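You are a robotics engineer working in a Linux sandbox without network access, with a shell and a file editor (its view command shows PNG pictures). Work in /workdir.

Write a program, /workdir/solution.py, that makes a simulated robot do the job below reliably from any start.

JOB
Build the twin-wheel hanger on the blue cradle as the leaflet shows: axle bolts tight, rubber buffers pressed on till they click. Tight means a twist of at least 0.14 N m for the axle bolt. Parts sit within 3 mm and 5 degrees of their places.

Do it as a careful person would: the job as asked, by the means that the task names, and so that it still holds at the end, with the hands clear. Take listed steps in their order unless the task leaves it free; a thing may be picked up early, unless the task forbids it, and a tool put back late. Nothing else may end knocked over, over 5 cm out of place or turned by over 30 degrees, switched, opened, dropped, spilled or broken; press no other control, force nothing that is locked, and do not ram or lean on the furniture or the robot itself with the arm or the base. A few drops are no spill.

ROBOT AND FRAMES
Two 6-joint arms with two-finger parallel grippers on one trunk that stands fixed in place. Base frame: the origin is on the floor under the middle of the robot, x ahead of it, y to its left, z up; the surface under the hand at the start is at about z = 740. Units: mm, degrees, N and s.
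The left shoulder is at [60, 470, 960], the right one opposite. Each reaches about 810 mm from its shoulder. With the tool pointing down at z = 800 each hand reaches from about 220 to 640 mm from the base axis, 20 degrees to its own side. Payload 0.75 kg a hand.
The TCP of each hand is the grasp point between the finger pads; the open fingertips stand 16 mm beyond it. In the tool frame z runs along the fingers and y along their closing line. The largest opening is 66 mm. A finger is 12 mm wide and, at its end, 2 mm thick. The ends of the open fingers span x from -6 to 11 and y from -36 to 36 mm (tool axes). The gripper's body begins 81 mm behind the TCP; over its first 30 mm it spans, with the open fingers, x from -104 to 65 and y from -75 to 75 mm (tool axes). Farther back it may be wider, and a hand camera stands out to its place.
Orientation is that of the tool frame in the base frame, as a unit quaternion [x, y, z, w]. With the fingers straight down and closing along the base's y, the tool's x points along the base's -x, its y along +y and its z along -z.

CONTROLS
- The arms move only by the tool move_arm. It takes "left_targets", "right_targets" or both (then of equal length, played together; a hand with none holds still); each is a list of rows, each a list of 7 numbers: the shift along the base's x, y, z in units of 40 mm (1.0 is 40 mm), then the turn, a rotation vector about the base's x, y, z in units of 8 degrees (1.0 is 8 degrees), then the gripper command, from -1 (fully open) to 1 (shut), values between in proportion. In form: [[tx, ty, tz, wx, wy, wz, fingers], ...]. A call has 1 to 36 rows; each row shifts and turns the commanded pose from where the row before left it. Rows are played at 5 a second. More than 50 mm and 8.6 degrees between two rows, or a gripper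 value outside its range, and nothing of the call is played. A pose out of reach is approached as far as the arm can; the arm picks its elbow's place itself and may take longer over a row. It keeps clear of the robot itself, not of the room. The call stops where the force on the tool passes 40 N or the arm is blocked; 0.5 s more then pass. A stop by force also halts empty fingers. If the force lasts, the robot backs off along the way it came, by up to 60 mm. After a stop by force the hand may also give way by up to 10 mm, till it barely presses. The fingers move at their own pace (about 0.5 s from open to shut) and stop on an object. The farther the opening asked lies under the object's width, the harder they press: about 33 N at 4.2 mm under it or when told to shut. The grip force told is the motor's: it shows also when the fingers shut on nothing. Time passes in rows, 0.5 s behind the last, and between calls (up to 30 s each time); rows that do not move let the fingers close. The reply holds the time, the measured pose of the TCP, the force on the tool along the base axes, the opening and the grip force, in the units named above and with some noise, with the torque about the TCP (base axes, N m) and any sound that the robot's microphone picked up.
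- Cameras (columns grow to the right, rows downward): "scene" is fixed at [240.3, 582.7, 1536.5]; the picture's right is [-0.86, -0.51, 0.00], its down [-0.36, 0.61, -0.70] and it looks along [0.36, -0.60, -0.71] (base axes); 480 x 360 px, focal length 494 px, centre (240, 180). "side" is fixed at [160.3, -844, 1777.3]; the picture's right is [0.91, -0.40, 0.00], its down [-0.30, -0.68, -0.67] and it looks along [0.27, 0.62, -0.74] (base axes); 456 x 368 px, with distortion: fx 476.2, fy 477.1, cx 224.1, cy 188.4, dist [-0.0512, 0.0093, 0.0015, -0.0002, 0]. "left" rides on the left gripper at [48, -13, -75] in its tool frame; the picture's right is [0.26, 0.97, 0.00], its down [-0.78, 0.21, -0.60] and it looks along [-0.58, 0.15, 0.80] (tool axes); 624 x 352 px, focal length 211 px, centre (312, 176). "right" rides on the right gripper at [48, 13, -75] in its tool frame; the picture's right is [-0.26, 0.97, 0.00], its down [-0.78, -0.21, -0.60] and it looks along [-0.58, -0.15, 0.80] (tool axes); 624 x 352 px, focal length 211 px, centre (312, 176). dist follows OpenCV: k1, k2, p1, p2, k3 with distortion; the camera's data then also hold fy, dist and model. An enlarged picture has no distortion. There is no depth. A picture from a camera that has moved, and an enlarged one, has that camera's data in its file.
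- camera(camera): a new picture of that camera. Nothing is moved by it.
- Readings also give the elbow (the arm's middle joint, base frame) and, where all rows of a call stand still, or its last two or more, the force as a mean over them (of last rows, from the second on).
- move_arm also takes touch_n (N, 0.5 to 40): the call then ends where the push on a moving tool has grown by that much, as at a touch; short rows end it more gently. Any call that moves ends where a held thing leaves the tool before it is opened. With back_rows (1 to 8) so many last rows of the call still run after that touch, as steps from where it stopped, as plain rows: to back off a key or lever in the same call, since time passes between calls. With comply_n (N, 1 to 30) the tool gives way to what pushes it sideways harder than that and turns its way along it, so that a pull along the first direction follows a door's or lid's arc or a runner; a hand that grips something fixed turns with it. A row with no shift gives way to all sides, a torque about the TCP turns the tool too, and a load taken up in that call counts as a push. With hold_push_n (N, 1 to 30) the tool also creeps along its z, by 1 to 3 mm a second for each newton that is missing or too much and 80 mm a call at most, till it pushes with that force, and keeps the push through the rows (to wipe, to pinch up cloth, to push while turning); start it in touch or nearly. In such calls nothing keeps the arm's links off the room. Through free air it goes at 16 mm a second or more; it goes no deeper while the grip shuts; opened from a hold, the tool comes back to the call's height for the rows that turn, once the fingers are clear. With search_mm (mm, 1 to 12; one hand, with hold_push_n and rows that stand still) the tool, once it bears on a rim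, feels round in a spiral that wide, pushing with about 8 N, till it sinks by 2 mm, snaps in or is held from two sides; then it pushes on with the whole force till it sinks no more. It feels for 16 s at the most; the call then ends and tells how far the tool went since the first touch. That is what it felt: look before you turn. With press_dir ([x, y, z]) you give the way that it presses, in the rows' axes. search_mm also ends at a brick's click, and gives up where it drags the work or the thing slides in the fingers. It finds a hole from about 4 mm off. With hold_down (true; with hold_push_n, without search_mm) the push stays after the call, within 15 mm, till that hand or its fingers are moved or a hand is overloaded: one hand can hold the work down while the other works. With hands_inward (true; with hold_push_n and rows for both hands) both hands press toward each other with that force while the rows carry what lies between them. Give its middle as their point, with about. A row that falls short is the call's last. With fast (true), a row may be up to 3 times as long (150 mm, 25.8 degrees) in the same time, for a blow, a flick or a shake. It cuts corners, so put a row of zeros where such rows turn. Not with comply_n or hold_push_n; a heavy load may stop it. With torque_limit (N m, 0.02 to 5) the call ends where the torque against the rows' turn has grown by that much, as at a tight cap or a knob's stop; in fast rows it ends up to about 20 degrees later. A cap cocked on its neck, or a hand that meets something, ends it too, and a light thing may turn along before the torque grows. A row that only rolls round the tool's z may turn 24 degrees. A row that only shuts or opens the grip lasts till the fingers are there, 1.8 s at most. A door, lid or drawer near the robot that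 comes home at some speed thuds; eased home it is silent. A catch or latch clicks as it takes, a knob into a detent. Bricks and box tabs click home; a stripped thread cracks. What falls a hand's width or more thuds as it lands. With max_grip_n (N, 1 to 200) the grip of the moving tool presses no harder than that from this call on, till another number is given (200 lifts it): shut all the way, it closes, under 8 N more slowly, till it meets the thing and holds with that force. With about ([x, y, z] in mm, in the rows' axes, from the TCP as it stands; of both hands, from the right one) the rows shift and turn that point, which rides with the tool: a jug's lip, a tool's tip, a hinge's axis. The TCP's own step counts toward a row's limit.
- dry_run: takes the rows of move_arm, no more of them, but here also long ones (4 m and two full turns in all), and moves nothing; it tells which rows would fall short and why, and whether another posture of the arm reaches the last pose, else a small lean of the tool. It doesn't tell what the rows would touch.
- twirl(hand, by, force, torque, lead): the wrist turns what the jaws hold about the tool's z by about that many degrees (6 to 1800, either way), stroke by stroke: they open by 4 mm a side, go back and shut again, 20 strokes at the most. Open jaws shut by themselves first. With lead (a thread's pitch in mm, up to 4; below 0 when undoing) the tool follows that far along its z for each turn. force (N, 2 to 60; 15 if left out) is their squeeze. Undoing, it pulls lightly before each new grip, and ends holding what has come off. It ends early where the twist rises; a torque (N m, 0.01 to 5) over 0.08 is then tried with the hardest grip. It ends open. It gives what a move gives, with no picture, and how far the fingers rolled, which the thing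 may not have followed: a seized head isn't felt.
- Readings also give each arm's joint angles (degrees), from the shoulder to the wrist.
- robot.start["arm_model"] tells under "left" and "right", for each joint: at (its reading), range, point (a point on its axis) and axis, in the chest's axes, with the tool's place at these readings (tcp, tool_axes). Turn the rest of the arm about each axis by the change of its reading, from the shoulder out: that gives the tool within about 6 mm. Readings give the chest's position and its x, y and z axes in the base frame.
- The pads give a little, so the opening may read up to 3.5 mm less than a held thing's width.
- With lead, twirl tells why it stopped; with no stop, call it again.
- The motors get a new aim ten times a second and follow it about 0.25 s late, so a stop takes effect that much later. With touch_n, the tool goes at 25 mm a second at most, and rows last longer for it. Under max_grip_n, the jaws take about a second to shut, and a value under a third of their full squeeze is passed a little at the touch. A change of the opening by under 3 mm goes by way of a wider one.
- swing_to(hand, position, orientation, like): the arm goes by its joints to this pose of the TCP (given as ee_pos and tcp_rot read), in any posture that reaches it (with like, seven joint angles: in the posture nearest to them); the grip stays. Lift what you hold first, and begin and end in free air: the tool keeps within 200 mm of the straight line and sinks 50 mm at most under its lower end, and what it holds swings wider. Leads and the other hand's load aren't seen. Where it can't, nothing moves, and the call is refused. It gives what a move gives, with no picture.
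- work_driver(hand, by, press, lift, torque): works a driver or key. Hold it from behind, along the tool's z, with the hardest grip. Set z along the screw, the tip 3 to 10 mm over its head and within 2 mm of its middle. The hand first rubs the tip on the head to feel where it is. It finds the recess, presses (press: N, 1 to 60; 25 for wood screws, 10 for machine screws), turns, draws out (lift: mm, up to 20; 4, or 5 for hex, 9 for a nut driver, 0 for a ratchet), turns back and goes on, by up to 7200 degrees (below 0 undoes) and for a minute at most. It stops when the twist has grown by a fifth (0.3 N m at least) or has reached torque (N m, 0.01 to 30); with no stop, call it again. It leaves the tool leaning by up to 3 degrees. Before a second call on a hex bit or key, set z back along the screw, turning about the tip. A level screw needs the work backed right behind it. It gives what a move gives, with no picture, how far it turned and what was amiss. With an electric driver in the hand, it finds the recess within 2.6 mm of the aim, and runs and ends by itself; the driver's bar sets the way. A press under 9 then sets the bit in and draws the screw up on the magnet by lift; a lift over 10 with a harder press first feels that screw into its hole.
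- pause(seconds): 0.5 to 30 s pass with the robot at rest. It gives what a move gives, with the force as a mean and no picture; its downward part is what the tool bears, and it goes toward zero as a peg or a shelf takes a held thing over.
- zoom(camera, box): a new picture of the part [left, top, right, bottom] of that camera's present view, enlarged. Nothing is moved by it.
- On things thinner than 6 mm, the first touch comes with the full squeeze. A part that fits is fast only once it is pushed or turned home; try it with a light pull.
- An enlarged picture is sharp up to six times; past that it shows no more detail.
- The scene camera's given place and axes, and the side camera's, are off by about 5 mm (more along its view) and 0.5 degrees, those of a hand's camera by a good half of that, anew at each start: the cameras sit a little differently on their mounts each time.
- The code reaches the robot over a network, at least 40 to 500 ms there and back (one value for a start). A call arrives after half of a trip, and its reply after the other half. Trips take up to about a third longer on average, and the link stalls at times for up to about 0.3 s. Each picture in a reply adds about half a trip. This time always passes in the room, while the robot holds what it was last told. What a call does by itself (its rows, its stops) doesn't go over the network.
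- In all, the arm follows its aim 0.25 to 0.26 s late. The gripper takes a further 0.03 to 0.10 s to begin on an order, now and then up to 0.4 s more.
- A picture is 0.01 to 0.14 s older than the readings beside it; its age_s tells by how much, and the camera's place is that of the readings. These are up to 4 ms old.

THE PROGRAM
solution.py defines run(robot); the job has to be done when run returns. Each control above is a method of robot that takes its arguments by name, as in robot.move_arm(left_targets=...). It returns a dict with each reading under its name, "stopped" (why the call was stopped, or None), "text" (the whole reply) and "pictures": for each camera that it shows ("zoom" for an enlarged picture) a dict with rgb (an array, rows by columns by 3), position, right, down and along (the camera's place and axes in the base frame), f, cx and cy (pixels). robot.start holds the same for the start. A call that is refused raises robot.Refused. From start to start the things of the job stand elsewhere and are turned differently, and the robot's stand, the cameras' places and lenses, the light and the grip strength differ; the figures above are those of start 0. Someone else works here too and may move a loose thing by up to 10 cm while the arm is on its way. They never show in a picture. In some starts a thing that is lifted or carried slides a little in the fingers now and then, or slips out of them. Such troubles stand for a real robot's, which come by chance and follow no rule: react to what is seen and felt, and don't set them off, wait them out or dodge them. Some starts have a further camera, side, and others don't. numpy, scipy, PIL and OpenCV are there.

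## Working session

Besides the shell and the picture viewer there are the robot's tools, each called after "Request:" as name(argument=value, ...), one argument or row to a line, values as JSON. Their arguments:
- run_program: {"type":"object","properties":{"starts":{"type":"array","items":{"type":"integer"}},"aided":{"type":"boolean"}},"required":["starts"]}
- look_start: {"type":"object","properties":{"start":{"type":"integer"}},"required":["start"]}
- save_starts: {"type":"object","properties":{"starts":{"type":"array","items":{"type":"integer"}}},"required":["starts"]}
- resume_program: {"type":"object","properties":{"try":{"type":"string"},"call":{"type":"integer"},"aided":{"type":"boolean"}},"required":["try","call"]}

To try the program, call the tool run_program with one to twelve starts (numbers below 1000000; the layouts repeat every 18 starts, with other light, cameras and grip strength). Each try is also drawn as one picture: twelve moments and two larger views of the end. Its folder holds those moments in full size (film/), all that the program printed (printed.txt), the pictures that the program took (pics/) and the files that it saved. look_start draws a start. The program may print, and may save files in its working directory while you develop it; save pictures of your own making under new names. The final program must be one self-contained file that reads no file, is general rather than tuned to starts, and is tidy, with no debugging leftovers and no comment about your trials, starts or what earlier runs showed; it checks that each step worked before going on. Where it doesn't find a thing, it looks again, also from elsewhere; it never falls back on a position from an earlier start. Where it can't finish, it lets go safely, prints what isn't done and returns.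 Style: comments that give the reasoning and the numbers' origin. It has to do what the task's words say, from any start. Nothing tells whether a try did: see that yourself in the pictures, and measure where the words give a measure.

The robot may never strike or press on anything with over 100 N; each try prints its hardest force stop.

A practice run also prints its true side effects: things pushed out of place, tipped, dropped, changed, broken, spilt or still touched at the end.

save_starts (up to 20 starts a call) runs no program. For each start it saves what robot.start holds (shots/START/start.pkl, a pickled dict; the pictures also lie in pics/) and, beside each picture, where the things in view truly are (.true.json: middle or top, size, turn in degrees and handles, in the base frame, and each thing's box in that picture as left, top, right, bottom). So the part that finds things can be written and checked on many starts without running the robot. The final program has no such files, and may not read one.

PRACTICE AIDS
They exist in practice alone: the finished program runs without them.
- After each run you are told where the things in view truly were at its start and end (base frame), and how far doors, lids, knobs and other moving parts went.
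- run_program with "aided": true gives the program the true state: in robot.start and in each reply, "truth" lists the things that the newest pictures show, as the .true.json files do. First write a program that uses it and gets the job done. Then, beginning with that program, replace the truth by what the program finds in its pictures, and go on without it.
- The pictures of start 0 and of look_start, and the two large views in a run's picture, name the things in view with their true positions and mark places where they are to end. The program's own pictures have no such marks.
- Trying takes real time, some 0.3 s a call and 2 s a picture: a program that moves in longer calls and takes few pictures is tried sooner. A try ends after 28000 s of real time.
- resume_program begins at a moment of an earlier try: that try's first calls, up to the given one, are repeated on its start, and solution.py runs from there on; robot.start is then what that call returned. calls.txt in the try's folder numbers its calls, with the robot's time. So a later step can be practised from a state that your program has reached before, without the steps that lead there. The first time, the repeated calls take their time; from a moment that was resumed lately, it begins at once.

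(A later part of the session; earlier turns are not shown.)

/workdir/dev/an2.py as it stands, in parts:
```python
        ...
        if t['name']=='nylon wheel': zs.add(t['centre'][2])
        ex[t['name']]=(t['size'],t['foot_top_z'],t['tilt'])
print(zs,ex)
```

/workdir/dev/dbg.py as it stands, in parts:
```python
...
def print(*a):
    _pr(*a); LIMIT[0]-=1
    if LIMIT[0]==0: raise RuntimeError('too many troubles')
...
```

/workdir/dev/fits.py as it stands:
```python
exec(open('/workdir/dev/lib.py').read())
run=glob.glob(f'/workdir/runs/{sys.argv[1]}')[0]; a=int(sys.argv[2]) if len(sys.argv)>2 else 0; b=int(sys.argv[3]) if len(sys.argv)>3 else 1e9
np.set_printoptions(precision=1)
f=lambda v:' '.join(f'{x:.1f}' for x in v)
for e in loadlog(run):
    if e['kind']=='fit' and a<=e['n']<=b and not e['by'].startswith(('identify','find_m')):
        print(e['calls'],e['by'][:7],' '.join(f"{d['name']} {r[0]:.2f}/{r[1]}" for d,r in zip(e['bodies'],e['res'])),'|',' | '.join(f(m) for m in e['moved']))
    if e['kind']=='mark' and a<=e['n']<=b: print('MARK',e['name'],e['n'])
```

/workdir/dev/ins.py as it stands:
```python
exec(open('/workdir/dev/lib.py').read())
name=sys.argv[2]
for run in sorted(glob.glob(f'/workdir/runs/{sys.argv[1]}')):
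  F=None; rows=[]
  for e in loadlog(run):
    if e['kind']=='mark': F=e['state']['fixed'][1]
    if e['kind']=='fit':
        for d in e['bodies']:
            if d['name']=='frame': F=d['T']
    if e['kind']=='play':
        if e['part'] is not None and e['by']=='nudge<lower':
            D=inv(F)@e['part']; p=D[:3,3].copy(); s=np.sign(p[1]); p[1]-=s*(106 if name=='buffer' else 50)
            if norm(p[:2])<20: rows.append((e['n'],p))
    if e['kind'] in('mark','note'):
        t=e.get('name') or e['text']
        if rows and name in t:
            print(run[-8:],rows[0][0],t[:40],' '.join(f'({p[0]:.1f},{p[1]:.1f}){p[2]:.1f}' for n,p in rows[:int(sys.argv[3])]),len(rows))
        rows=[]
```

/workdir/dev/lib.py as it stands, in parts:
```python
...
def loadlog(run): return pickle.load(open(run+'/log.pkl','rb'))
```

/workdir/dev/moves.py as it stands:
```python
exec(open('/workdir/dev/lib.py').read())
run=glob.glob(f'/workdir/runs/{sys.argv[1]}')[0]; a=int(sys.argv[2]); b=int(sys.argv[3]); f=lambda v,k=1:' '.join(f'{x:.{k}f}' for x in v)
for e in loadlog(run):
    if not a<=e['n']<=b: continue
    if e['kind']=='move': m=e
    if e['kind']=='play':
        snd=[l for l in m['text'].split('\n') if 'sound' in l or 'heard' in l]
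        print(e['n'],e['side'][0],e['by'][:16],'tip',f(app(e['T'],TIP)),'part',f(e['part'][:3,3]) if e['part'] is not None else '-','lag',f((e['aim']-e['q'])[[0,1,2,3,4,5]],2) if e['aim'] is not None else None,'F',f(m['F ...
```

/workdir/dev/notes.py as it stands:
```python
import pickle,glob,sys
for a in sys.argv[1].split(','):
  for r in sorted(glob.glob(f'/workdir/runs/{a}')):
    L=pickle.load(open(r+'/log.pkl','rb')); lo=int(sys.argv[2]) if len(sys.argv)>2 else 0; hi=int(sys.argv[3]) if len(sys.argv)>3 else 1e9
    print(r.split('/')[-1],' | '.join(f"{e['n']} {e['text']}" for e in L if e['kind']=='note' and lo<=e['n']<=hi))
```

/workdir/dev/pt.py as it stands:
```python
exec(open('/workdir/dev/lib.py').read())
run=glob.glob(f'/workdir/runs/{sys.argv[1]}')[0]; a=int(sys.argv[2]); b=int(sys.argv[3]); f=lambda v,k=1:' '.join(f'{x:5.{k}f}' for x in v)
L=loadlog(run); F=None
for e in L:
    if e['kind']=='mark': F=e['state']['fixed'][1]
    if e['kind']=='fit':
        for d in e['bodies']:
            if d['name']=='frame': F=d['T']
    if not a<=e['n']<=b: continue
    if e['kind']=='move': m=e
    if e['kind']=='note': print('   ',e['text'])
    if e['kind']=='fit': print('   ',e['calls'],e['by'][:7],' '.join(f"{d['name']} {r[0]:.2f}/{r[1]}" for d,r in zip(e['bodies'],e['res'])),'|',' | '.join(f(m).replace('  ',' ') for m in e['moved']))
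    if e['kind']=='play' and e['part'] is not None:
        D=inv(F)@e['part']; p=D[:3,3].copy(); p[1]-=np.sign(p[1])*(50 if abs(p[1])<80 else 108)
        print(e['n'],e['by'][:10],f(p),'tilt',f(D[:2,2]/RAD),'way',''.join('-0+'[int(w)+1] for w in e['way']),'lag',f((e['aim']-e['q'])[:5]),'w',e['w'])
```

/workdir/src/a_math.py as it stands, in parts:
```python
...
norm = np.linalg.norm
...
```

```bash
cd /workdir && cat > /tmp/by.py <<'E'
exec(open('/workdir/dev/lib.py').read())
for run in sorted(glob.glob('/workdir/runs/0*')):
    try: L=loadlog(run)
    except Exception: continue
    tr=None; ys=[]
    for e in L:
        if e['kind']=='truth': tr=e
        if tr is None: continue
        if e['kind']=='note' and e['text'].startswith(('tight','turn')): print(run[-12:],e['n'],e['text'][:150])
        if e['kind']=='note' and e['text'].startswith('stands bolt'):
            T=tr['truth']
            ws=[t for t in T if 'wheel' in t['name']]
            bs=[(t,w) for t in T if 'bolt' in t['name'] for w in ws if norm(np.subtract(t['centre'],w['centre'])[:2])<25]
            print('   ',[(t['centre'][1],t['foot_top_z'][1],t['yaw']) for t,w in bs],[t['yaw'] for t in T if 'hanger' in t['name']])
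E
python3 /tmp/by.py; ls runs/029_start111; tail -5 runs/029_start111/printed.txt
```

```text
calls.txt
film
film.png
log.pkl
pics
printed.txt
solution.py
86 put the frame on its pins: the frame does not get onto its pins
338 put in the left bush: the grip on the bush failed
386 put in the left bush: the left arm was stopped in row 4 (left hand): the held thing left the tool
960 The hanger is built.
960 calls 960 sim 1334 real 1781Traceback (most recent call last):
  File "/tmp/by.py", line 7, in <module>
    if e['kind']=='truth': tr=e
       ~^^^^^^^^
TypeError: string indices must be integers, not 'str'
```

```bash
cd /workdir && sed -i "s#runs/0\*#runs/02[2-9]*#" /tmp/by.py && python3 /tmp/by.py
```

```text
    [(-2.0, 803.0, 15.0)] [-91.0]
029_start111 609 turn l 35 -10 14.4
    [(-2.0, 803.0, 15.0)] [-91.0]
029_start111 708 tight 18 19.3 0.05 [0.06, 0.05, 0.17, 0.19, 0.2] 21.1
    [(-1.0, 799.0, 2.0)] [-91.0]
    [(-102.0, 803.0, 35.0), (-2.0, 799.0, 2.0)] [-91.0]
029_start111 772 turn r 15 70 3.3
    [(-102.0, 803.0, 35.0), (-2.0, 799.0, 2.0)] [-91.0]
029_start111 849 tight 18 19.3 0.04 [0.05, 0.08, 0.19, 0.24, 0.23] 20.6
    [(-103.0, 799.0, 20.0), (-3.0, 799.0, 1.0)] [-92.0]
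    [(152.0, 803.0, -20.0)] [-89.0]
029_start123 496 turn l 10 -10 2.0
    [(152.0, 803.0, -20.0)] [-89.0]
029_start123 570 tight 18 18.6 0.05 [0.08, 0.05, 0.14, 0.27, 0.31] 22.2
    [(151.0, 799.0, -36.0)] [-90.0]
    [(151.0, 799.0, -36.0), (51.0, 803.0, 94.0)] [-90.0]
029_start123 622 turn l 25 -10 8.7
    [(151.0, 799.0, -36.0), (51.0, 803.0, 94.0)] [-90.0]
029_start123 699 tight 18 19.2 0.04 [0.05, 0.05, 0.1, 0.26, 0.14] 22.3
    [(150.0, 799.0, -36.0), (50.0, 799.0, 79.0)] [-90.0]
    [(150.0, 803.0, 119.0)] [-90.0]
029_start182 598 turn l 10 0 1.4
    [(150.0, 803.0, 119.0)] [-90.0]
029_start182 697 tight 19 18.2 0.05 [0.09, 0.14, 0.23, 0.33, 0.44] 33.1
    [(151.0, 799.0, 87.0)] [-89.0]
    [(151.0, 799.0, 87.0)] [-89.0]
    [(151.0, 799.0, 87.0)] [-89.0]
    [(98.0, 803.0, -48.0)] [-91.0]
029_start185 667 turn l 15 -10 4.0
    [(98.0, 803.0, -48.0)] [-91.0]
029_start185 758 tight 18 18.6 0.05 [0.04, 0.09, 0.16, 0.34, 0.33] 23.2
    [(98.0, 799.0, -65.0)] [-91.0]
    [(-2.0, 803.0, 94.0), (98.0, 799.0, -65.0)] [-91.0]
029_start185 818 turn r 35 80 14.7
    [(-2.0, 803.0, 94.0), (98.0, 799.0, -65.0)] [-91.0]
029_start185 899 tight 19 18.9 0.05 [0.08, 0.13, 0.24, 0.36, 0.36] 23.3
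    [(-2.0, 799.0, 78.0), (98.0, 799.0, -65.0)] [-92.0]
    [(100.0, 803.0, 49.0)] [-90.0]
    [(0.0, 803.0, 109.0), (100.0, 803.0, 49.0)] [-90.0]
    [(0.0, 803.0, 101.0)] [-90.0]
029_start191 688 turn l 35 -10 13.0
    [(0.0, 803.0, 101.0)] [-90.0]
029_start191 768 tight 18 18.9 0.03 [0.11, 0.14, 0.19, 0.37, 0.22] 33.2
    [(1.0, 799.0, 78.0)] [-90.0]
    [(-99.0, 803.0, 69.0), (0.0, 799.0, 79.0)] [-89.0]
029_start191 828 turn r 20 70 4.0
    [(-99.0, 803.0, 69.0), (0.0, 799.0, 79.0)] [-89.0]
029_start191 911 tight 18 18.5 0.04 [0.12, 0.18, 0.21, 0.33, 0.32] 32.8
    [(-102.0, 799.0, 46.0), (-2.0, 799.0, 77.0)] [-91.0]
    [(-2.0, 803.0, 93.0)] [-91.0]
```

```bash
cd /workdir && python3 dev/notes.py '029_start182' 420 800 | tr '|' '\n' | head -40; python3 dev/pt.py 029_start182 712 765 | cut -c1-130; cat > /tmp/tt.py <<'E'
exec(open('/workdir/dev/lib.py').read())
L=loadlog('/workdir/runs/'+sys.argv[1]); last={}
for e in L:
    if e['kind']=='truth' and int(sys.argv[3])<=e['n']<=int(sys.argv[4]):
        s=str([(t['centre'],t['tilt']) for t in e['truth'] if any(k in t['name'] for k in sys.argv[2].split(','))])
        if s!=last: print(e['n'],s)
        last=s
E
cp /tmp/tt.py dev/tt.py; python3 dev/tt.py 029_start182 washer,bolt 690 772
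```

```text
029_start182 434 !! lay on the left washer: the left arm was stopped in row 14 (left hand): the held thing left the tool; the commanded pose is now the measured one 
 444 washer l (-25, 'flat') 7.7  
 484 washer off [-0.2  0.7  0.5] 
 484 washer r (-40, 'flat') 10.2  
 526 washer off [0.5 0.2 0.2] 
 526 bolt r (-100, 'shank') 11.1 stage 
 548 bolt l (-50, 'top') 5.6  
 594 bolt in [-0.9  0.9  1.4] 
 598 stands bolt 0.67 [0.6 0.3 3.7] 
 598 turn l 10 0 1.4 
 602 stands bolt 0.65 [ 0.4 -0.4  2.9] 
 697 tight 19 18.2 0.05 [0.09, 0.14, 0.23, 0.33, 0.44] 33.1 
 701 stands bolt 0.58 [-0.1  0.2  0.3] 
 701 bolt r (-55, 'top') 9.2  
 764 bolt in [-12.1   7.9  -2.8] 
 768 stands bolt 0.27 [-0.8 -0.2  2.8] 
 771 stands bolt 0.2 [-0.9  0.   1.6] 
 771 !! put in the right bolt: the bolt does not stand in its bush
712 follow<tra   2.5  -1.0  69.7 tilt   0.1  -0.2 way ++---- lag   0.5  -0.3  -1.7  -0.5   0.2 w 22.1
    [713, 714] sight cradle 0.96/110 frame 0.88/203 |  0.4  0.1  1.0  0.1 -0.2 -0.2 |  -0.5 -0.3 -0.0  0.0 -0.0 -0.3
    [713, 714] measure bolt 0.57/115 |  -1.1 -0.5  1.0 -0.6 -0.3 -1.2
    [713, 714] measure bolt 0.56/117 |  -1.5 -0.6  1.8 -0.5 -0.4 -1.3
715 follow<bri   1.1   2.3  45.5 tilt  -0.6  -0.2 way +++--+ lag   0.1  -0.6  -0.3   0.6  -0.5 w 22.1
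    [717, 718] sight cradle 0.95/201 frame 0.75/382 |  -1.7  0.3  0.5  0.2 -0.4  0.1 |  0.1 -0.2  0.0 -0.0 -0.0  0.1
    [719, 720] sight cradle 0.98/106 frame 0.79/247 |  -0.5  0.6 -0.4  0.1  0.1  0.3 |  -0.1 -0.1 -0.0  0.0  0.0  0.3
    [717, 718] measure bolt 0.51/225 |  -0.2 -0.3 -1.0 -1.0 -4.8 -0.7 |  0.0  0.0  0.1 -0.0 -0.0  0.0
    [719, 720] measure bolt 0.51/225 |  -0.2 -0.3 -1.0 -1.0 -4.8 -0.7 |  0.0  0.0  0.1 -0.0 -0.0  0.0
    [717, 718] measure bolt 0.50/228 |  -0.1 -0.3 -1.2 -0.7 -5.4 -0.2 |  -0.0  0.0  0.0 -0.0 -0.0 -0.0
    [719, 720] measure bolt 0.50/228 |  -0.1 -0.3 -1.2 -0.7 -5.4 -0.2 |  -0.0  0.0  0.0 -0.0 -0.0 -0.0
    [717, 718] measure bolt 0.50/219 |  0.2  0.4 -1.6 -0.5 -4.0 -2.4 |  -0.1  0.0 -0.0  0.0  0.0 -0.0
    [719, 720] measure bolt 0.50/219 |  0.2  0.4 -1.6 -0.5 -4.0 -2.4 |  -0.1  0.0 -0.0  0.0  0.0 -0.0
    [717, 718] measure bolt 0.52/229 |  -0.1 -0.3 -1.1 -0.7  9.0 -0.3 |  -0.0  0.0  0.1 -0.0 -0.0 -0.0
    [719, 720] measure bolt 0.52/229 |  -0.1 -0.3 -1.1 -0.7  9.0 -0.3 |  -0.0  0.0  0.1 -0.0 -0.0 -0.0
    [717, 718] measure bolt 0.40/176 |  0.4  0.4 -1.1  1.4 -1.4  0.3 |  -0.0 -0.0 -0.0 -0.0  0.0 -0.0
    [719, 720] measure bolt 0.40/176 |  0.4  0.4 -1.1  1.4 -1.4  0.3 |  -0.0 -0.0 -0.0 -0.0  0.0 -0.0
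    [717, 718] measure bolt 0.54/228 |  -0.1 -0.3 -1.0 -0.1 22.9  0.3 |  -0.1 -0.0  0.0 -0.0  0.0 -0.0
    [719, 720] measure bolt 0.54/228 |  -0.1 -0.3 -1.0 -0.1 22.9  0.3 |  -0.1 -0.0  0.0 -0.0  0.0 -0.0
    [717, 718] bring washer 0.66/147 |  0.8 -0.9  0.2  0.0 -0.0 -0.0
    [719, 720] bring washer 0.66/147 |  0.8 -0.9  0.2  0.0 -0.0 -0.0
721 nudge<brin   0.4  -0.1  40.7 tilt   3.7   2.1 way -+---+ lag  -0.3  -0.4  -1.7   0.3   0.0 w 22.1
722 nudge<brin   2.7   1.6  39.0 tilt   3.5   1.5 way -+---+ lag  -0.2  -0.6  -1.3  -0.1   0.2 w 22.1
723 nudge<sett   5.4   0.5  40.9 tilt   2.7   1.5 way -+--++ lag  -0.2  -0.5  -1.2   0.6  -0.0 w 22.1
724 nudge<sett   1.8   1.8  38.2 tilt   3.1   1.5 way ++--++ lag   0.2  -0.3  -1.3   0.0  -0.0 w 22.1
725 nudge<sett   2.7   2.8  39.4 tilt   2.2   1.7 way ++--++ lag   0.1  -0.2  -1.2   0.7   0.0 w 22.1
726 nudge<sett   3.7   2.7  38.4 tilt   2.1   1.5 way ++--++ lag   0.1  -0.2  -1.2   1.2   0.4 w 22.1
727 nudge<lowe   2.1  -2.2  31.2 tilt   2.9   2.5 way ++--++ lag   0.2  -0.4  -1.2  -0.7  -0.1 w 22.1
728 nudge<lowe   2.5  -0.5  31.0 tilt   2.6   2.3 way ++---+ lag   0.3  -0.5  -1.3  -0.9  -0.3 w 22.1
729 nudge<lowe   2.9   2.8  32.5 tilt   2.0   1.4 way ++---+ lag   0.2  -0.5  -1.3   0.5  -0.1 w 22.1
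730 nudge<lowe   3.0   2.5  32.4 tilt   2.0   1.4 way ++--++ lag   0.3  -0.5  -1.2   0.1   0.3 w 22.1
731 nudge<lowe   3.5   0.8  30.8 tilt   1.7   1.9 way ++--++ lag   0.3  -0.5  -1.3   0.2   0.1 w 22.1
732 nudge<lowe   4.0   1.0  30.7 tilt   1.7   2.0 way ++--++ lag   0.3  -0.6  -0.9  -0.3  -0.1 w 22.1
733 nudge<lowe   4.0   1.3  30.8 tilt   1.5   1.9 way ++--++ lag   0.4  -0.5  -1.0  -0.1  -0.0 w 22.1
734 nudge<lowe   3.0   2.3  30.6 tilt   1.5   1.8 way ++--++ lag   0.4  -0.5  -0.9  -0.2   0.1 w 22.1
735 nudge<lowe   3.3   3.0  30.7 tilt   1.5   1.2 way ++--++ lag   0.4  -0.4  -1.0   0.4   0.2 w 22.1
736 nudge<lowe   3.1   3.5  30.7 tilt   1.3   1.3 way ++--++ lag   0.3  -0.4  -0.8   0.2   0.3 w 22.1
737 nudge<lowe   2.5   2.8  30.3 tilt   1.0   2.3 way ++-++- lag   0.2  -0.3  -0.8   0.4   0.3 w 22.1
738 nudge<lowe   2.4   2.5  30.3 tilt   1.0   2.2 way ++-+++ lag   0.1  -0.4  -0.6   0.3  -0.1 w 22.1
739 nudge<lowe   2.3   2.6  30.3 tilt   1.0   2.0 way ++--++ lag   0.1  -0.4  -0.7   0.2   0.0 w 22.1
740 nudge<lowe   2.4   2.7  30.3 tilt   1.0   1.9 way ++--++ lag   0.1  -0.3  -0.7   0.2   0.2 w 22.1
741 nudge<lowe   2.4   2.9  30.4 tilt   1.0   1.9 way ++--++ lag   0.1  -0.3  -0.6   0.1   0.3 w 22.1
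742 nudge<lowe   2.7   1.2  30.3 tilt   1.1   1.8 way ++--++ lag   0.1  -0.2  -0.7   0.0   0.1 w 21.8
743 nudge<lowe   3.9   1.9  30.3 tilt   0.5   2.1 way ++---+ lag   0.1  -0.3  -0.6   0.8  -0.0 w 21.6
744 nudge<lowe   4.5   1.5  30.2 tilt   0.6   2.0 way ++-+-+ lag   0.2  -0.3  -0.6   1.2   0.1 w 21.6
745 nudge<lowe   5.8  -0.6  29.1 tilt   1.1   1.8 way ++-+-+ lag   0.5  -0.2  -0.6   0.8   0.0 w 20.9
746 nudge<lowe   6.0  -0.6  29.0 tilt   0.7   1.8 way +++--+ lag   0.8  -0.2   0.5   1.0  -0.4 w 20.6
747 nudge<lowe   6.1  -0.5  28.9 tilt   0.5   1.6 way +++--+ lag   1.2   0.0   0.2   1.5  -0.3 w 20.6
748 nudge<lowe   5.9  -0.5  28.9 tilt   0.6   1.1 way +++--+ lag   1.5   0.1   0.4   1.6  -0.4 w 20.6
749 nudge<lowe   5.8  -0.5  28.9 tilt   0.6   1.1 way +++--+ lag   1.5   0.2   0.7   1.1  -0.8 w 20.6
750 nudge<lowe   5.4  -0.5  28.7 tilt   0.3   1.5 way +++--+ lag   1.5   0.2   0.4   1.4  -0.7 w 20.6
751 nudge<lowe   3.9   0.1  28.4 tilt   0.5   0.8 way +++--+ lag   1.5   0.5   0.0   2.2  -0.3 w 20.6
752 nudge<lowe   3.6  -0.1  28.2 tilt   0.7   0.9 way +++--+ lag   1.5   0.5   0.4   1.5  -0.5 w 20.6
753 nudge<lowe   3.6  -0.2  28.2 tilt   0.5   0.9 way +++--+ lag   1.5   0.6   0.6   1.8  -0.6 w 20.6
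754 nudge<lowe   2.5   0.2  27.4 tilt   0.6   1.2 way +++--+ lag   1.5   0.6   0.6   1.4  -0.5 w 20.6
755 nudge<lowe   2.5   0.1  27.3 tilt   0.7   0.7 way +++--+ lag   1.5   0.6   0.6   1.5  -0.6 w 20.6
756 nudge<lowe   2.1  -0.4  27.1 tilt   0.7   0.8 way +++--+ lag   1.5   0.8   0.4   1.6  -0.6 w 20.4
757 nudge<lowe   1.3  -0.7  26.4 tilt   0.6   1.2 way +++-++ lag   1.4   0.7   0.6   1.4  -0.5 w 20.4
758 nudge<lowe   0.9  -0.6  26.2 tilt   0.5   1.0 way +++--+ lag   1.4   0.8   0.3   2.2  -0.8 w 20.4
759 nudge<lowe   0.7  -0.2  26.2 tilt   0.6   0.9 way +++--+ lag   1.4   0.9   0.3   2.0  -0.7 w 20.4
760 nudge<lowe   0.5  -0.2  26.2 tilt   0.6   0.8 way +++--+ lag   1.4   0.9   0.3   2.0  -0.8 w 20.4
761 nudge<lowe   0.4  -0.2  26.1 tilt   0.8   0.8 way +++--+ lag   1.5   0.9   0.3   1.6  -0.8 w 20.4
762 nudge<lowe   0.4  -0.2  26.1 tilt   0.8   0.8 way +++--+ lag   1.5   0.9   0.3   1.5  -0.8 w 20.4
763 nudge<lowe -12.3   4.2   9.5 tilt   2.2   1.4 way +++--+ lag   0.6  -0.2  -0.1   0.8  -0.4 w 18.7
764 nudge<lowe -12.0   8.1   3.2 tilt   2.4   1.1 way -+---+ lag  -0.7  -0.6  -1.0  -0.1   0.0 w 18.0
    bolt in [-12.1   7.9  -2.8]
690 [([533.0, 152.0, 788.0], 0), ([537.0, 52.0, 788.0], 0), ([625.0, -208.0, 747.0], 80), ([533.0, 152.0, 778.0], 0)]
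691 [([534.0, 152.0, 788.0], 0), ([537.0, 52.0, 788.0], 0), ([625.0, -208.0, 747.0], 80), ([534.0, 152.0, 778.0], 0)]
692 [([533.0, 152.0, 788.0], 0), ([537.0, 52.0, 788.0], 0), ([625.0, -208.0, 747.0], 80), ([533.0, 152.0, 778.0], 0)]
693 [([534.0, 151.0, 788.0], 0), ([537.0, 52.0, 788.0], 0), ([625.0, -208.0, 747.0], 80), ([534.0, 151.0, 778.0], 0)]
697 [([534.0, 151.0, 788.0], 0), ([536.0, 52.0, 788.0], 0), ([625.0, -208.0, 747.0], 80), ([534.0, 151.0, 778.0], 0)]
710 [([534.0, 151.0, 788.0], 0), ([536.0, 52.0, 788.0], 0), ([624.0, -208.0, 748.0], 80), ([534.0, 151.0, 778.0], 0)]
711 [([534.0, 151.0, 788.0], 0), ([536.0, 52.0, 788.0], 0), ([622.0, -209.0, 769.0], 80), ([534.0, 151.0, 778.0], 0)]
712 [([534.0, 151.0, 788.0], 0), ([536.0, 52.0, 788.0], 0), ([541.0, 48.0, 850.0], 14), ([534.0, 151.0, 778.0], 0)]
714 [([534.0, 151.0, 788.0], 0), ([536.0, 52.0, 788.0], 0), ([541.0, 48.0, 851.0], 14), ([534.0, 151.0, 778.0], 0)]
715 [([534.0, 151.0, 788.0], 0), ([536.0, 52.0, 788.0], 0), ([536.0, 50.0, 824.0], 13), ([534.0, 151.0, 778.0], 0)]
716 [([534.0, 151.0, 788.0], 0), ([536.0, 52.0, 788.0], 0), ([535.0, 50.0, 822.0], 13), ([534.0, 151.0, 778.0], 0)]
717 [([534.0, 151.0, 788.0], 0), ([536.0, 52.0, 788.0], 0), ([535.0, 51.0, 822.0], 13), ([534.0, 151.0, 778.0], 0)]
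720 [([534.0, 151.0, 788.0], 0), ([536.0, 52.0, 788.0], 0), ([535.0, 51.0, 821.0], 13), ([534.0, 151.0, 778.0], 0)]
721 [([534.0, 151.0, 788.0], 0), ([536.0, 52.0, 788.0], 0), ([541.0, 49.0, 820.0], 12), ([534.0, 151.0, 778.0], 0)]
722 [([534.0, 151.0, 788.0], 0), ([536.0, 52.0, 788.0], 0), ([543.0, 50.0, 818.0], 12), ([534.0, 151.0, 778.0], 0)]
723 [([534.0, 151.0, 788.0], 0), ([536.0, 52.0, 788.0], 0), ([546.0, 49.0, 820.0], 12), ([534.0, 151.0, 778.0], 0)]
724 [([534.0, 151.0, 788.0], 0), ([536.0, 52.0, 788.0], 0), ([542.0, 50.0, 817.0], 12), ([534.0, 151.0, 778.0], 0)]
725 [([534.0, 151.0, 788.0], 0), ([536.0, 52.0, 788.0], 0), ([543.0, 52.0, 819.0], 13), ([534.0, 151.0, 778.0], 0)]
726 [([534.0, 151.0, 788.0], 0), ([536.0, 52.0, 788.0], 0), ([543.0, 51.0, 818.0], 13), ([534.0, 151.0, 778.0], 0)]
727 [([534.0, 151.0, 788.0], 0), ([536.0, 52.0, 788.0], 0), ([543.0, 47.0, 811.0], 13), ([534.0, 151.0, 778.0], 0)]
728 [([534.0, 151.0, 788.0], 0), ([536.0, 52.0, 788.0], 0), ([543.0, 49.0, 810.0], 13), ([534.0, 151.0, 778.0], 0)]
729 [([534.0, 151.0, 788.0], 0), ([536.0, 52.0, 788.0], 0), ([543.0, 52.0, 812.0], 13), ([534.0, 151.0, 778.0], 0)]
730 [([534.0, 151.0, 788.0], 0), ([536.0, 52.0, 788.0], 0), ([543.0, 51.0, 812.0], 13), ([534.0, 151.0, 778.0], 0)]
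731 [([534.0, 151.0, 788.0], 0), ([536.0, 52.0, 788.0], 0), ([543.0, 50.0, 810.0], 13), ([534.0, 151.0, 778.0], 0)]
732 [([534.0, 151.0, 788.0], 0), ([537.0, 52.0, 788.0], 1), ([543.0, 50.0, 810.0], 13), ([534.0, 151.0, 778.0], 0)]
734 [([534.0, 151.0, 788.0], 0), ([536.0, 52.0, 788.0], 0), ([543.0, 51.0, 810.0], 13), ([534.0, 151.0, 778.0], 0)]
735 [([534.0, 151.0, 788.0], 0), ([537.0, 52.0, 788.0], 1), ([543.0, 52.0, 810.0], 13), ([534.0, 151.0, 778.0], 0)]
736 [([534.0, 151.0, 788.0], 0), ([536.0, 52.0, 788.0], 0), ([542.0, 52.0, 810.0], 13), ([534.0, 151.0, 778.0], 0)]
737 [([534.0, 151.0, 788.0], 0), ([537.0, 51.0, 788.0], 1), ([542.0, 52.0, 810.0], 14), ([534.0, 151.0, 778.0], 0)]
741 [([534.0, 151.0, 788.0], 0), ([537.0, 52.0, 788.0], 1), ([542.0, 52.0, 810.0], 13), ([534.0, 151.0, 778.0], 0)]
742 [([534.0, 151.0, 788.0], 0), ([537.0, 52.0, 788.0], 1), ([542.0, 51.0, 810.0], 11), ([534.0, 151.0, 778.0], 0)]
743 [([534.0, 151.0, 788.0], 0), ([537.0, 52.0, 788.0], 1), ([543.0, 52.0, 810.0], 11), ([534.0, 151.0, 778.0], 0)]
744 [([534.0, 151.0, 788.0], 0), ([537.0, 52.0, 788.0], 1), ([543.0, 52.0, 810.0], 10), ([534.0, 151.0, 778.0], 0)]
745 [([534.0, 151.0, 788.0], 0), ([537.0, 52.0, 788.0], 1), ([544.0, 51.0, 810.0], 4), ([534.0, 151.0, 778.0], 0)]
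746 [([534.0, 151.0, 788.0], 0), ([537.0, 52.0, 788.0], 1), ([543.0, 51.0, 810.0], 4), ([534.0, 151.0, 778.0], 0)]
747 [([534.0, 151.0, 788.0], 0), ([537.0, 52.0, 788.0], 1), ([543.0, 51.0, 810.0], 5), ([534.0, 151.0, 778.0], 0)]
750 [([534.0, 151.0, 788.0], 0), ([537.0, 52.0, 788.0], 1), ([543.0, 51.0, 810.0], 6), ([534.0, 151.0, 778.0], 0)]
751 [([534.0, 151.0, 788.0], 0), ([537.0, 52.0, 788.0], 1), ([542.0, 52.0, 810.0], 7), ([534.0, 151.0, 778.0], 0)]
752 [([534.0, 151.0, 788.0], 0), ([537.0, 52.0, 788.0], 1), ([542.0, 52.0, 810.0], 8), ([534.0, 151.0, 778.0], 0)]
754 [([534.0, 151.0, 788.0], 0), ([537.0, 52.0, 788.0], 1), ([541.0, 52.0, 810.0], 9), ([534.0, 151.0, 778.0], 0)]
756 [([534.0, 151.0, 788.0], 0), ([537.0, 52.0, 788.0], 1), ([541.0, 51.0, 810.0], 10), ([534.0, 151.0, 778.0], 0)]
757 [([534.0, 151.0, 788.0], 0), ([537.0, 52.0, 788.0], 1), ([540.0, 51.0, 810.0], 12), ([534.0, 151.0, 778.0], 0)]
758 [([534.0, 151.0, 788.0], 0), ([537.0, 52.0, 788.0], 1), ([540.0, 52.0, 810.0], 12), ([534.0, 151.0, 778.0], 0)]
760 [([534.0, 151.0, 788.0], 0), ([537.0, 52.0, 788.0], 1), ([540.0, 52.0, 810.0], 13), ([534.0, 151.0, 778.0], 0)]
763 [([534.0, 151.0, 788.0], 0), ([531.0, 46.0, 788.0], 0), ([536.0, 61.0, 800.0], 45), ([534.0, 151.0, 778.0], 0)]
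764 [([534.0, 151.0, 788.0], 0), ([531.0, 46.0, 788.0], 0), ([537.0, 64.0, 794.0], 48), ([534.0, 151.0, 778.0], 0)]
765 [([534.0, 151.0, 788.0], 0), ([533.0, 43.0, 788.0], 0), ([536.0, 65.0, 789.0], 67), ([534.0, 151.0, 778.0], 0)]
766 [([534.0, 151.0, 788.0], 0), ([533.0, 43.0, 788.0], 0), ([553.0, 101.0, 766.0], 72), ([534.0, 151.0, 778.0], 0)]
```

```bash
cd /workdir && cat dev/show.py; python3 dev/show.py 029_start182:718 029_start182:720 029_start182:718:raw 029_start182:720:raw c=2 2>&1 | tail -3
```

```text
exec(open('/workdir/dev/lib.py').read())
# usage: show.py run:call[:w] ...   overlay of the last fit that used this picture call
ims=[]; cols=2; scale=1
for a in sys.argv[1:]:
    if a.startswith('c='): cols=int(a[2:]); continue
    if a.startswith('s='): scale=float(a[2:]); continue
    run,c,*o=a.split(':'); run=glob.glob(f'/workdir/runs/{run}')[0]; c=int(c); L=loadlog(run)
    es=[e for e in L if e['kind']=='fit' and c in e['calls']]
    if not es or 'raw' in o: ims.append(label(picof(run,c).rgb,c)); continue
    e=es[-1]; v=viewof(run,e); p=v.pictures[e['calls'].index(c)]
    B=[mkbody(d) for d in e['bodies']+e['scene']]
    ims.append(label(overlay(v,p,B),c))
sheet(ims,cols,scale=scale)
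```

View /workdir/dev/m.png

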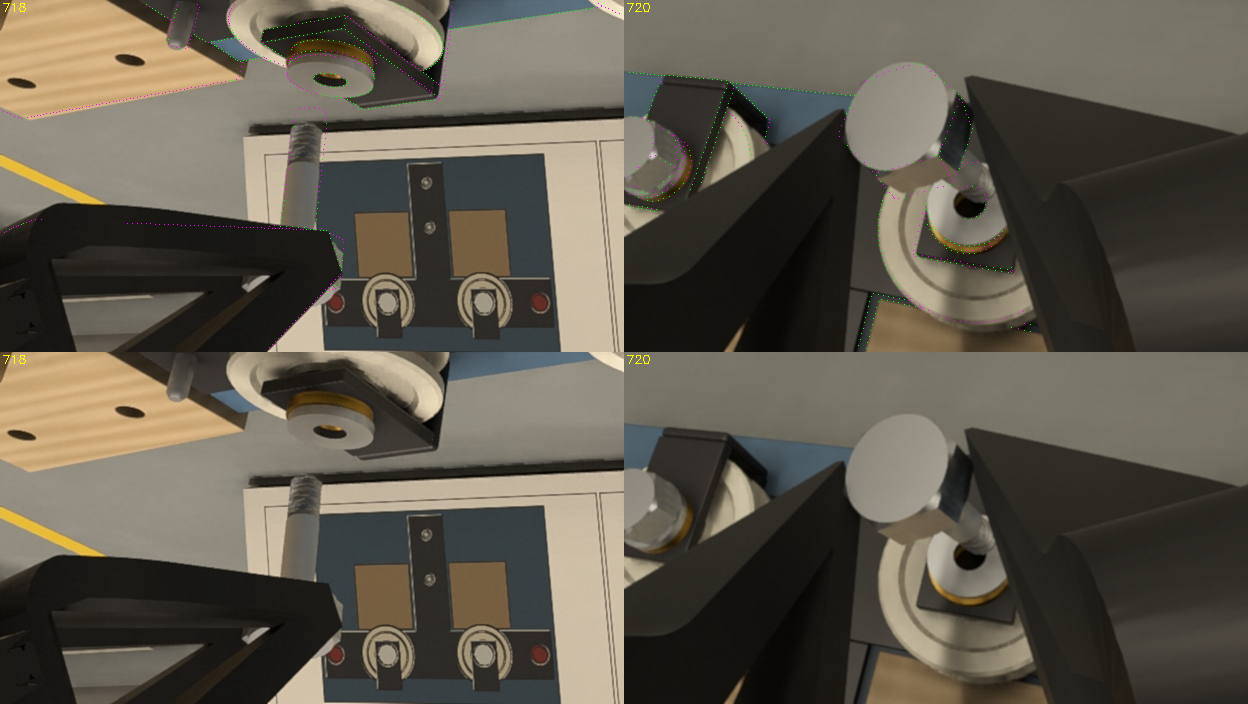

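```bash
cd /workdir && cat > /tmp/sl.py <<'E'
exec(open('/workdir/dev/lib.py').read())
for run in sorted(glob.glob('/workdir/runs/02[2-9]*')):
    L=loadlog(run)
    for i,e in enumerate(L):
        if e['kind']=='move' and e['stopped'] and 'left the tool' in e['stopped']:
            ws=[(x['n'],x['w']) for x in L[i:] if x['kind']=='move' and x['side']==e['side']][:3]
            by=[x['by'] for x in L[i:] if x['kind']=='play'][0]
            nt=[x['text'] for x in L[i:] if x['kind']=='note'][:2]
            print(run[-12:],e['n'],by,np.round(e['pos']),ws,e['stopped'][:18],'|',nt[0][:32],'|',nt[1][:40] if len(nt)>1 else '')
E
python3 /tmp/sl.py; python3 dev/notes.py '029_start189' | tr '|' '\n' | head -40; python3 dev/ins.py '029_*' buffer 12
```

```text
022_start123 98 follow<dev [405. 367. 782.] [(98, 0.0), (100, 50.5), (101, 50.5)] stopped in row 4 ( | !! T -20 ow 4 (left hand): the h | !! T 40 err [-1.6  2.4  6.3] w 35.6 35.6
025_start111 2460 follow<wheel_frame [519. -80. 824.] [(2460, 0.0), (2461, 12.0), (2465, 24.1)] stopped in row 9 ( | !! put the frame on its pins: th | !! Not done: put the frame on its pins
026_start144 72 follow<wheel_frame [574.  43. 822.] [(72, 0.0), (73, 12.0), (75, 24.0)] stopped in row 25  | !! put the frame on its pins: th | frame [ 3.9  1.2 25.9] [ 8.4 -0.8 -0.1] 
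026_start144 401 nudge<lower [573. -47. 810.] [(401, 3.4), (405, 14.8), (406, 14.7)] stopped in row 1 ( | !! put in the right bush: the ri | !! put in the right bush: no bush is to 
026_start152 624 follow<tighten [534.  53. 819.] [(624, 0.0), (626, 11.9), (627, 11.9)] stopped in row 4 ( | !! tighten the left bolt: the le | turn l 25 -10 7.1
026_start159 198 follow<travel [344. 233. 859.] [(198, 32.9), (200, 24.7), (203, 66.0)] stopped in row 8 ( | !! slide in the left wheel: the  | wheel l (-15, 'top') 0.6 
029_start111 386 follow<rise [540.  18. 805.] [(386, 32.8), (388, 43.4), (389, 43.4)] stopped in row 4 ( | !! put in the left bush: the lef | bush l (-40, 'top') 3.3 
029_start182 434 follow<travel [449.  29. 860.] [(434, 7.2), (436, 12.0), (439, 12.0)] stopped in row 14  | !! lay on the left washer: the l | washer l (-25, 'flat') 7.7 
029_start184 96 follow<lift_frame [442. 259. 779.] [(96, 0.0), (98, 11.8), (99, 11.8)] stopped in row 1 ( | !! put the frame on its pins: th | frame [-13.3 276.1  -5.9] [-0.4  0.1 34.
029_start185 321 follow<travel [ 493. -183.  894.] [(321, 0.0), (325, 12.2), (326, 65.6)] stopped in row 8 ( | !! put in the right bush: the ri | bush r (-45, 'top') 9.5 
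029_start185 942 follow<bring [534. 158. 803.] [(942, 0.0), (944, 12.2), (945, 12.2)] stopped in row 3 ( | !! press on the left buffer: the | buffer l (-20, 'top') 0.9 
029_start189 260 follow<travel [432.  53. 815.] [(260, 25.1), (262, 12.0), (263, 12.0)] stopped in row 5 ( | !! slide in the left wheel: the  | wheel r (-35, 'top') 2.9 
029_start189 35 frame [-84.8 257.3  -6.9] [  6.1   1.7 156.4] [ 88.2 221.  -13.2] 
 39 shift 0 -6 0 
 39 wheel l (-5, (1, 180)) 0.5 
 54 frame [-81.7 264.7  -5.4] [  4.9   3.3 156.8] [ 91.8 228.5 -10.1] 
 57 shift 0 12 0 
 57 wheel l (-5, (1, 180)) 0.5 
 72 frame [-85.4 258.   -3.4] [  6.7   0.8 157.3] [ 88.  223.3 -10.7] 
 75 shift 0 -6 0 
 75 wheel l (-5, (1, 180)) 0.5 
 93 frame [-82.8 264.2  -4.4] [  5.1   3.4 157.9] [ 91.3 229.6  -9.3] 
 96 shift 0 12 0 
 96 wheel l (-5, (1, 180)) 0.5 
 111 frame [-85.8 255.8  -2.5] [  6.5   0.9 158.3] [ 88.3 222.4  -9.4] 
 114 shift 24 12 0 
 114 wheel l (-5, (1, 180)) 0.5 
 131 frame [-110.5  256.4   -2.5] [  7.6  -0.2 158.9] [ 63.7 224.3 -10.8] 
 134 lift l 15 
 160 hold [-2.1 -0.1 -2.3 -0.6 -1.  -0.4] 
 160 frame [-114.9  256.7   11.9] [  7.5  -0.3 158.8] [ 59.1 224.4   3.6] 
 171 !! put the frame on its pins: the frame does not get onto its pins 
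 176 frame [-25.7  52.4   4. ] [0. 0. 0.] [-25.7  52.4   4. ] 
 176 wheel l (-25, (1, 180)) 1.8 
 222 left 1.9 
 227 frame [-0.6  0.7 -0.1] [-0.1 -0.2  0.1] [-0.6  0.5 -0.5] 
 246 wheel l (-15, 'top') 0.8  
 260 !! slide in the left wheel: the left arm was stopped in row 5 (left hand): the held thing left the tool; the commanded pose is now the measured one 
 316 wheel r (-35, 'top') 2.9  
 320 !! slide in the left wheel: the right arm did not get where it was sent 
 370 wheel r (-35, 'top') 3.2  
 375 !! slide in the left wheel: the right arm did not get where it was sent 
 423 wheel r (-35, 'top') 2.9  
 428 !! slide in the left wheel: the right arm did not get where it was sent 
 477 wheel r (-35, 'top') 3.2  
 482 !! slide in the left wheel: the right arm did not get where it was sent 
 530 wheel r (-35, 'top') 2.9  
 535 !! slide in the left wheel: the right arm did not get where it was sent 
 584 wheel r (-35, 'top') 3.2  
 589 !! slide in the left wheel: the right arm did not get where it was sent 
 598 !! Not done: slide in the left wheel; slide in the right wheel; put in the left bush; put in the right bush; lay on the left washer; lay on the right washer; put in the left bolt; tighten the left bolt; put in the right bolt; tighten the right bolt; press on the left buffer; press on the right buffer
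start111 882 buffer True 20 [-0.7  0.5 -1.1] (-0.2,0.8)18.4 (0.6,-0.0)18.4 (0.1,-0.7)16.8 (-0.2,-0.5)15.2 (-0.9,0.1)15.2 (-0.8,0.0)15.1 (-1.5,0.5)14.1 (0.9,1.6)16.1 (0.1,0.1)13.9 (-0.0,0.3)13.6 (-0.2,0.3)13.2 (-1.0,0.0)10.4 12
start111 937 buffer True 20 [-0.9 -0.8 -1.4] (1.9,0.2)16.2 (1.0,-0.2)16.2 (1.9,0.5)16.5 (-0.4,-1.2)14.3 (-0.5,-0.2)14.7 (-0.3,-0.1)14.4 (0.4,0.2)14.1 (0.7,0.1)13.7 (0.7,-0.1)13.4 (0.8,-0.1)13.2 (0.8,-0.2)13.1 (0.7,-0.4)10.9 12
start123 734 buffer True 20 [-1.9  2.1 -1.3] (-1.0,0.3)17.6 (1.6,0.3)17.9 (0.2,-0.2)17.8 (0.2,-0.3)16.8 (-0.4,-0.3)15.5 (-0.2,0.1)14.0 (-0.6,1.1)12.7 (-1.0,1.5)11.7 8
start123 781 buffer True 20 [-1.6 -2.3 -2.2] (0.6,0.5)18.8 (0.8,0.3)18.3 (0.8,0.2)17.9 (-2.0,-1.0)13.7 (-1.8,-0.8)13.7 (-1.5,-0.6)13.7 (-1.6,-0.8)13.4 (-1.2,-1.0)12.6 (-1.2,-1.2)12.4 (-1.1,-1.5)11.7 10
start185 1026 buffer True 20 [ 0.2  0.6 -0.6] (-0.0,-0.3)16.0 (-0.1,0.4)16.1 (-0.2,0.8)16.1 (2.3,1.8)16.8 (-0.3,-0.1)15.5 (0.4,-0.0)14.6 (0.8,1.8)14.7 (1.6,1.1)14.5 (0.2,0.7)13.8 (0.1,0.7)13.6 (-0.1,0.9)12.2 11
start190 752 buffer True 20 [-4.2  0.5 -3.6] (-0.5,0.4)17.6 (1.5,-0.2)18.0 (1.8,-1.1)18.0 (0.2,-1.2)16.9 (-0.1,-1.2)16.6 (-0.6,1.7)13.2 (-0.8,1.6)13.0 (-0.9,1.5)12.8 (-0.9,1.4)12.7 (-1.1,1.0)12.1 10
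start190 795 buffer True 20 [-2.8 -1.3 -2.8] (0.1,0.3)18.4 (0.1,0.2)18.2 (0.3,0.5)18.3 (0.3,0.5)18.1 (0.1,0.9)16.6 (0.3,0.0)15.8 (0.3,-0.3)15.2 (-0.1,-0.5)14.5 (-0.0,-0.7)13.7 (-0.8,-0.4)13.3 (-1.5,-0.8)10.7 11
start191 972 buffer True 20 [-3.   1.3 -2.3] (-0.0,-0.1)18.5 (-0.0,-0.2)18.3 (0.1,-0.3)18.2 (1.2,-0.9)18.6 (-0.1,-0.1)17.5 (-0.2,-0.1)17.3 (-0.1,-0.1)16.7 (-0.3,0.0)15.4 (-0.3,-0.0)14.5 (-1.2,0.6)11.5 10
start191 1016 buffer True 20 [-0.4 -0.8 -1.7] (-0.1,-0.3)18.8 (0.4,-0.2)18.2 (0.5,-0.2)17.7 (0.5,-0.3)17.5 (-0.9,-1.2)14.7 (-1.4,-0.3)14.0 (-1.5,-0.5)13.0 (-0.2,-0.4)12.4 8
```

```bash
cd /workdir && python3 dev/moves.py 029_start189 314 322 | cut -c1-220; python3 dev/tt.py 029_start189 wheel 255 322; python3 dev/fits.py 029_start189 260 316 | cut -c1-100 | head -50
```

```text
314 r follow<travel tip 503.1 -328.5 983.8 part - lag 0.15 -0.82 -0.34 0.08 -0.70 0.15 F -4 -2 -0 Mz 0.05 w 66.0 
317 r follow<travel tip 284.6 -304.9 782.0 part - lag 0.18 -0.54 -0.28 -0.13 0.51 -0.16 F 1 -0 1 Mz 0.01 w 66.0 
320 r follow<travel tip 212.8 -362.8 832.2 part - lag -26.43 11.25 -4.57 42.42 -15.01 39.74 F 1 2 -1 Mz 0.04 w 66.0 
322 l set_fingers<let_ tip 315.3 469.5 985.6 part - lag -0.13 -0.37 -0.87 0.12 0.13 -0.01 F -1 -0 -1 Mz 0.02 w 66.0 
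255 [([310.0, 9.0, 749.0], 0), ([284.0, -297.0, 749.0], 0)]
258 [([310.0, 10.0, 774.0], 0), ([284.0, -297.0, 749.0], 0)]
259 [([420.0, 63.0, 827.0], 4), ([284.0, -297.0, 749.0], 0)]
260 [([435.0, 52.0, 769.0], 0), ([284.0, -297.0, 749.0], 0)]
[268] orient cradle 0.94/134 | -0.4 0.1 -0.1 0.0 0.1 0.0
[271] orient cradle 0.92/172 | 0.9 0.6 0.2 0.1 -0.1 0.1
[274] orient cradle 0.92/142 | 0.1 -0.0 -0.3 -0.0 -0.0 0.0
[277] orient cradle 0.98/164 | 1.0 -0.3 -0.6 0.0 -0.1 -0.0
[280] orient cradle 1.00/66 | -0.1 0.3 0.1 0.1 0.0 0.0
[282] orient cradle 0.90/119 | -0.1 1.0 0.3 -0.0 0.0 0.1
[285] orient cradle 1.00/105 | -0.3 0.0 0.1 -0.0 0.0 0.0
[287] orient cradle 0.88/133 | 0.1 0.3 -0.0 0.0 0.0 -0.1
[290] orient cradle 1.00/30 | -0.1 0.1 -0.2 0.1 0.0 -0.0
[292] orient cradle 0.83/77 | -0.1 0.3 0.1 0.0 0.1 0.0
[294] orient cradle 1.00/50 | 0.0 -0.1 -0.2 0.0 0.0 0.0
[297] orient cradle 0.84/97 | 0.9 -0.0 -0.2 0.1 -0.1 0.0
[299] orient cradle 1.00/33 | -0.4 -0.0 -0.2 -0.1 0.1 -0.0
[302] orient cradle 0.88/102 | -0.3 -0.2 -0.0 0.0 0.1 -0.0
[305] orient cradle 1.00/51 | -0.1 0.3 0.1 0.0 0.0 -0.1
[308] orient cradle 1.00/52 | 0.1 0.0 0.1 0.0 -0.0 0.0
[312] orient cradle 1.00/33 | 0.1 0.2 -0.0 0.1 -0.1 0.1
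[315] orient cradle 1.00/48 | 0.4 0.2 0.1 0.1 -0.0 -0.0
```

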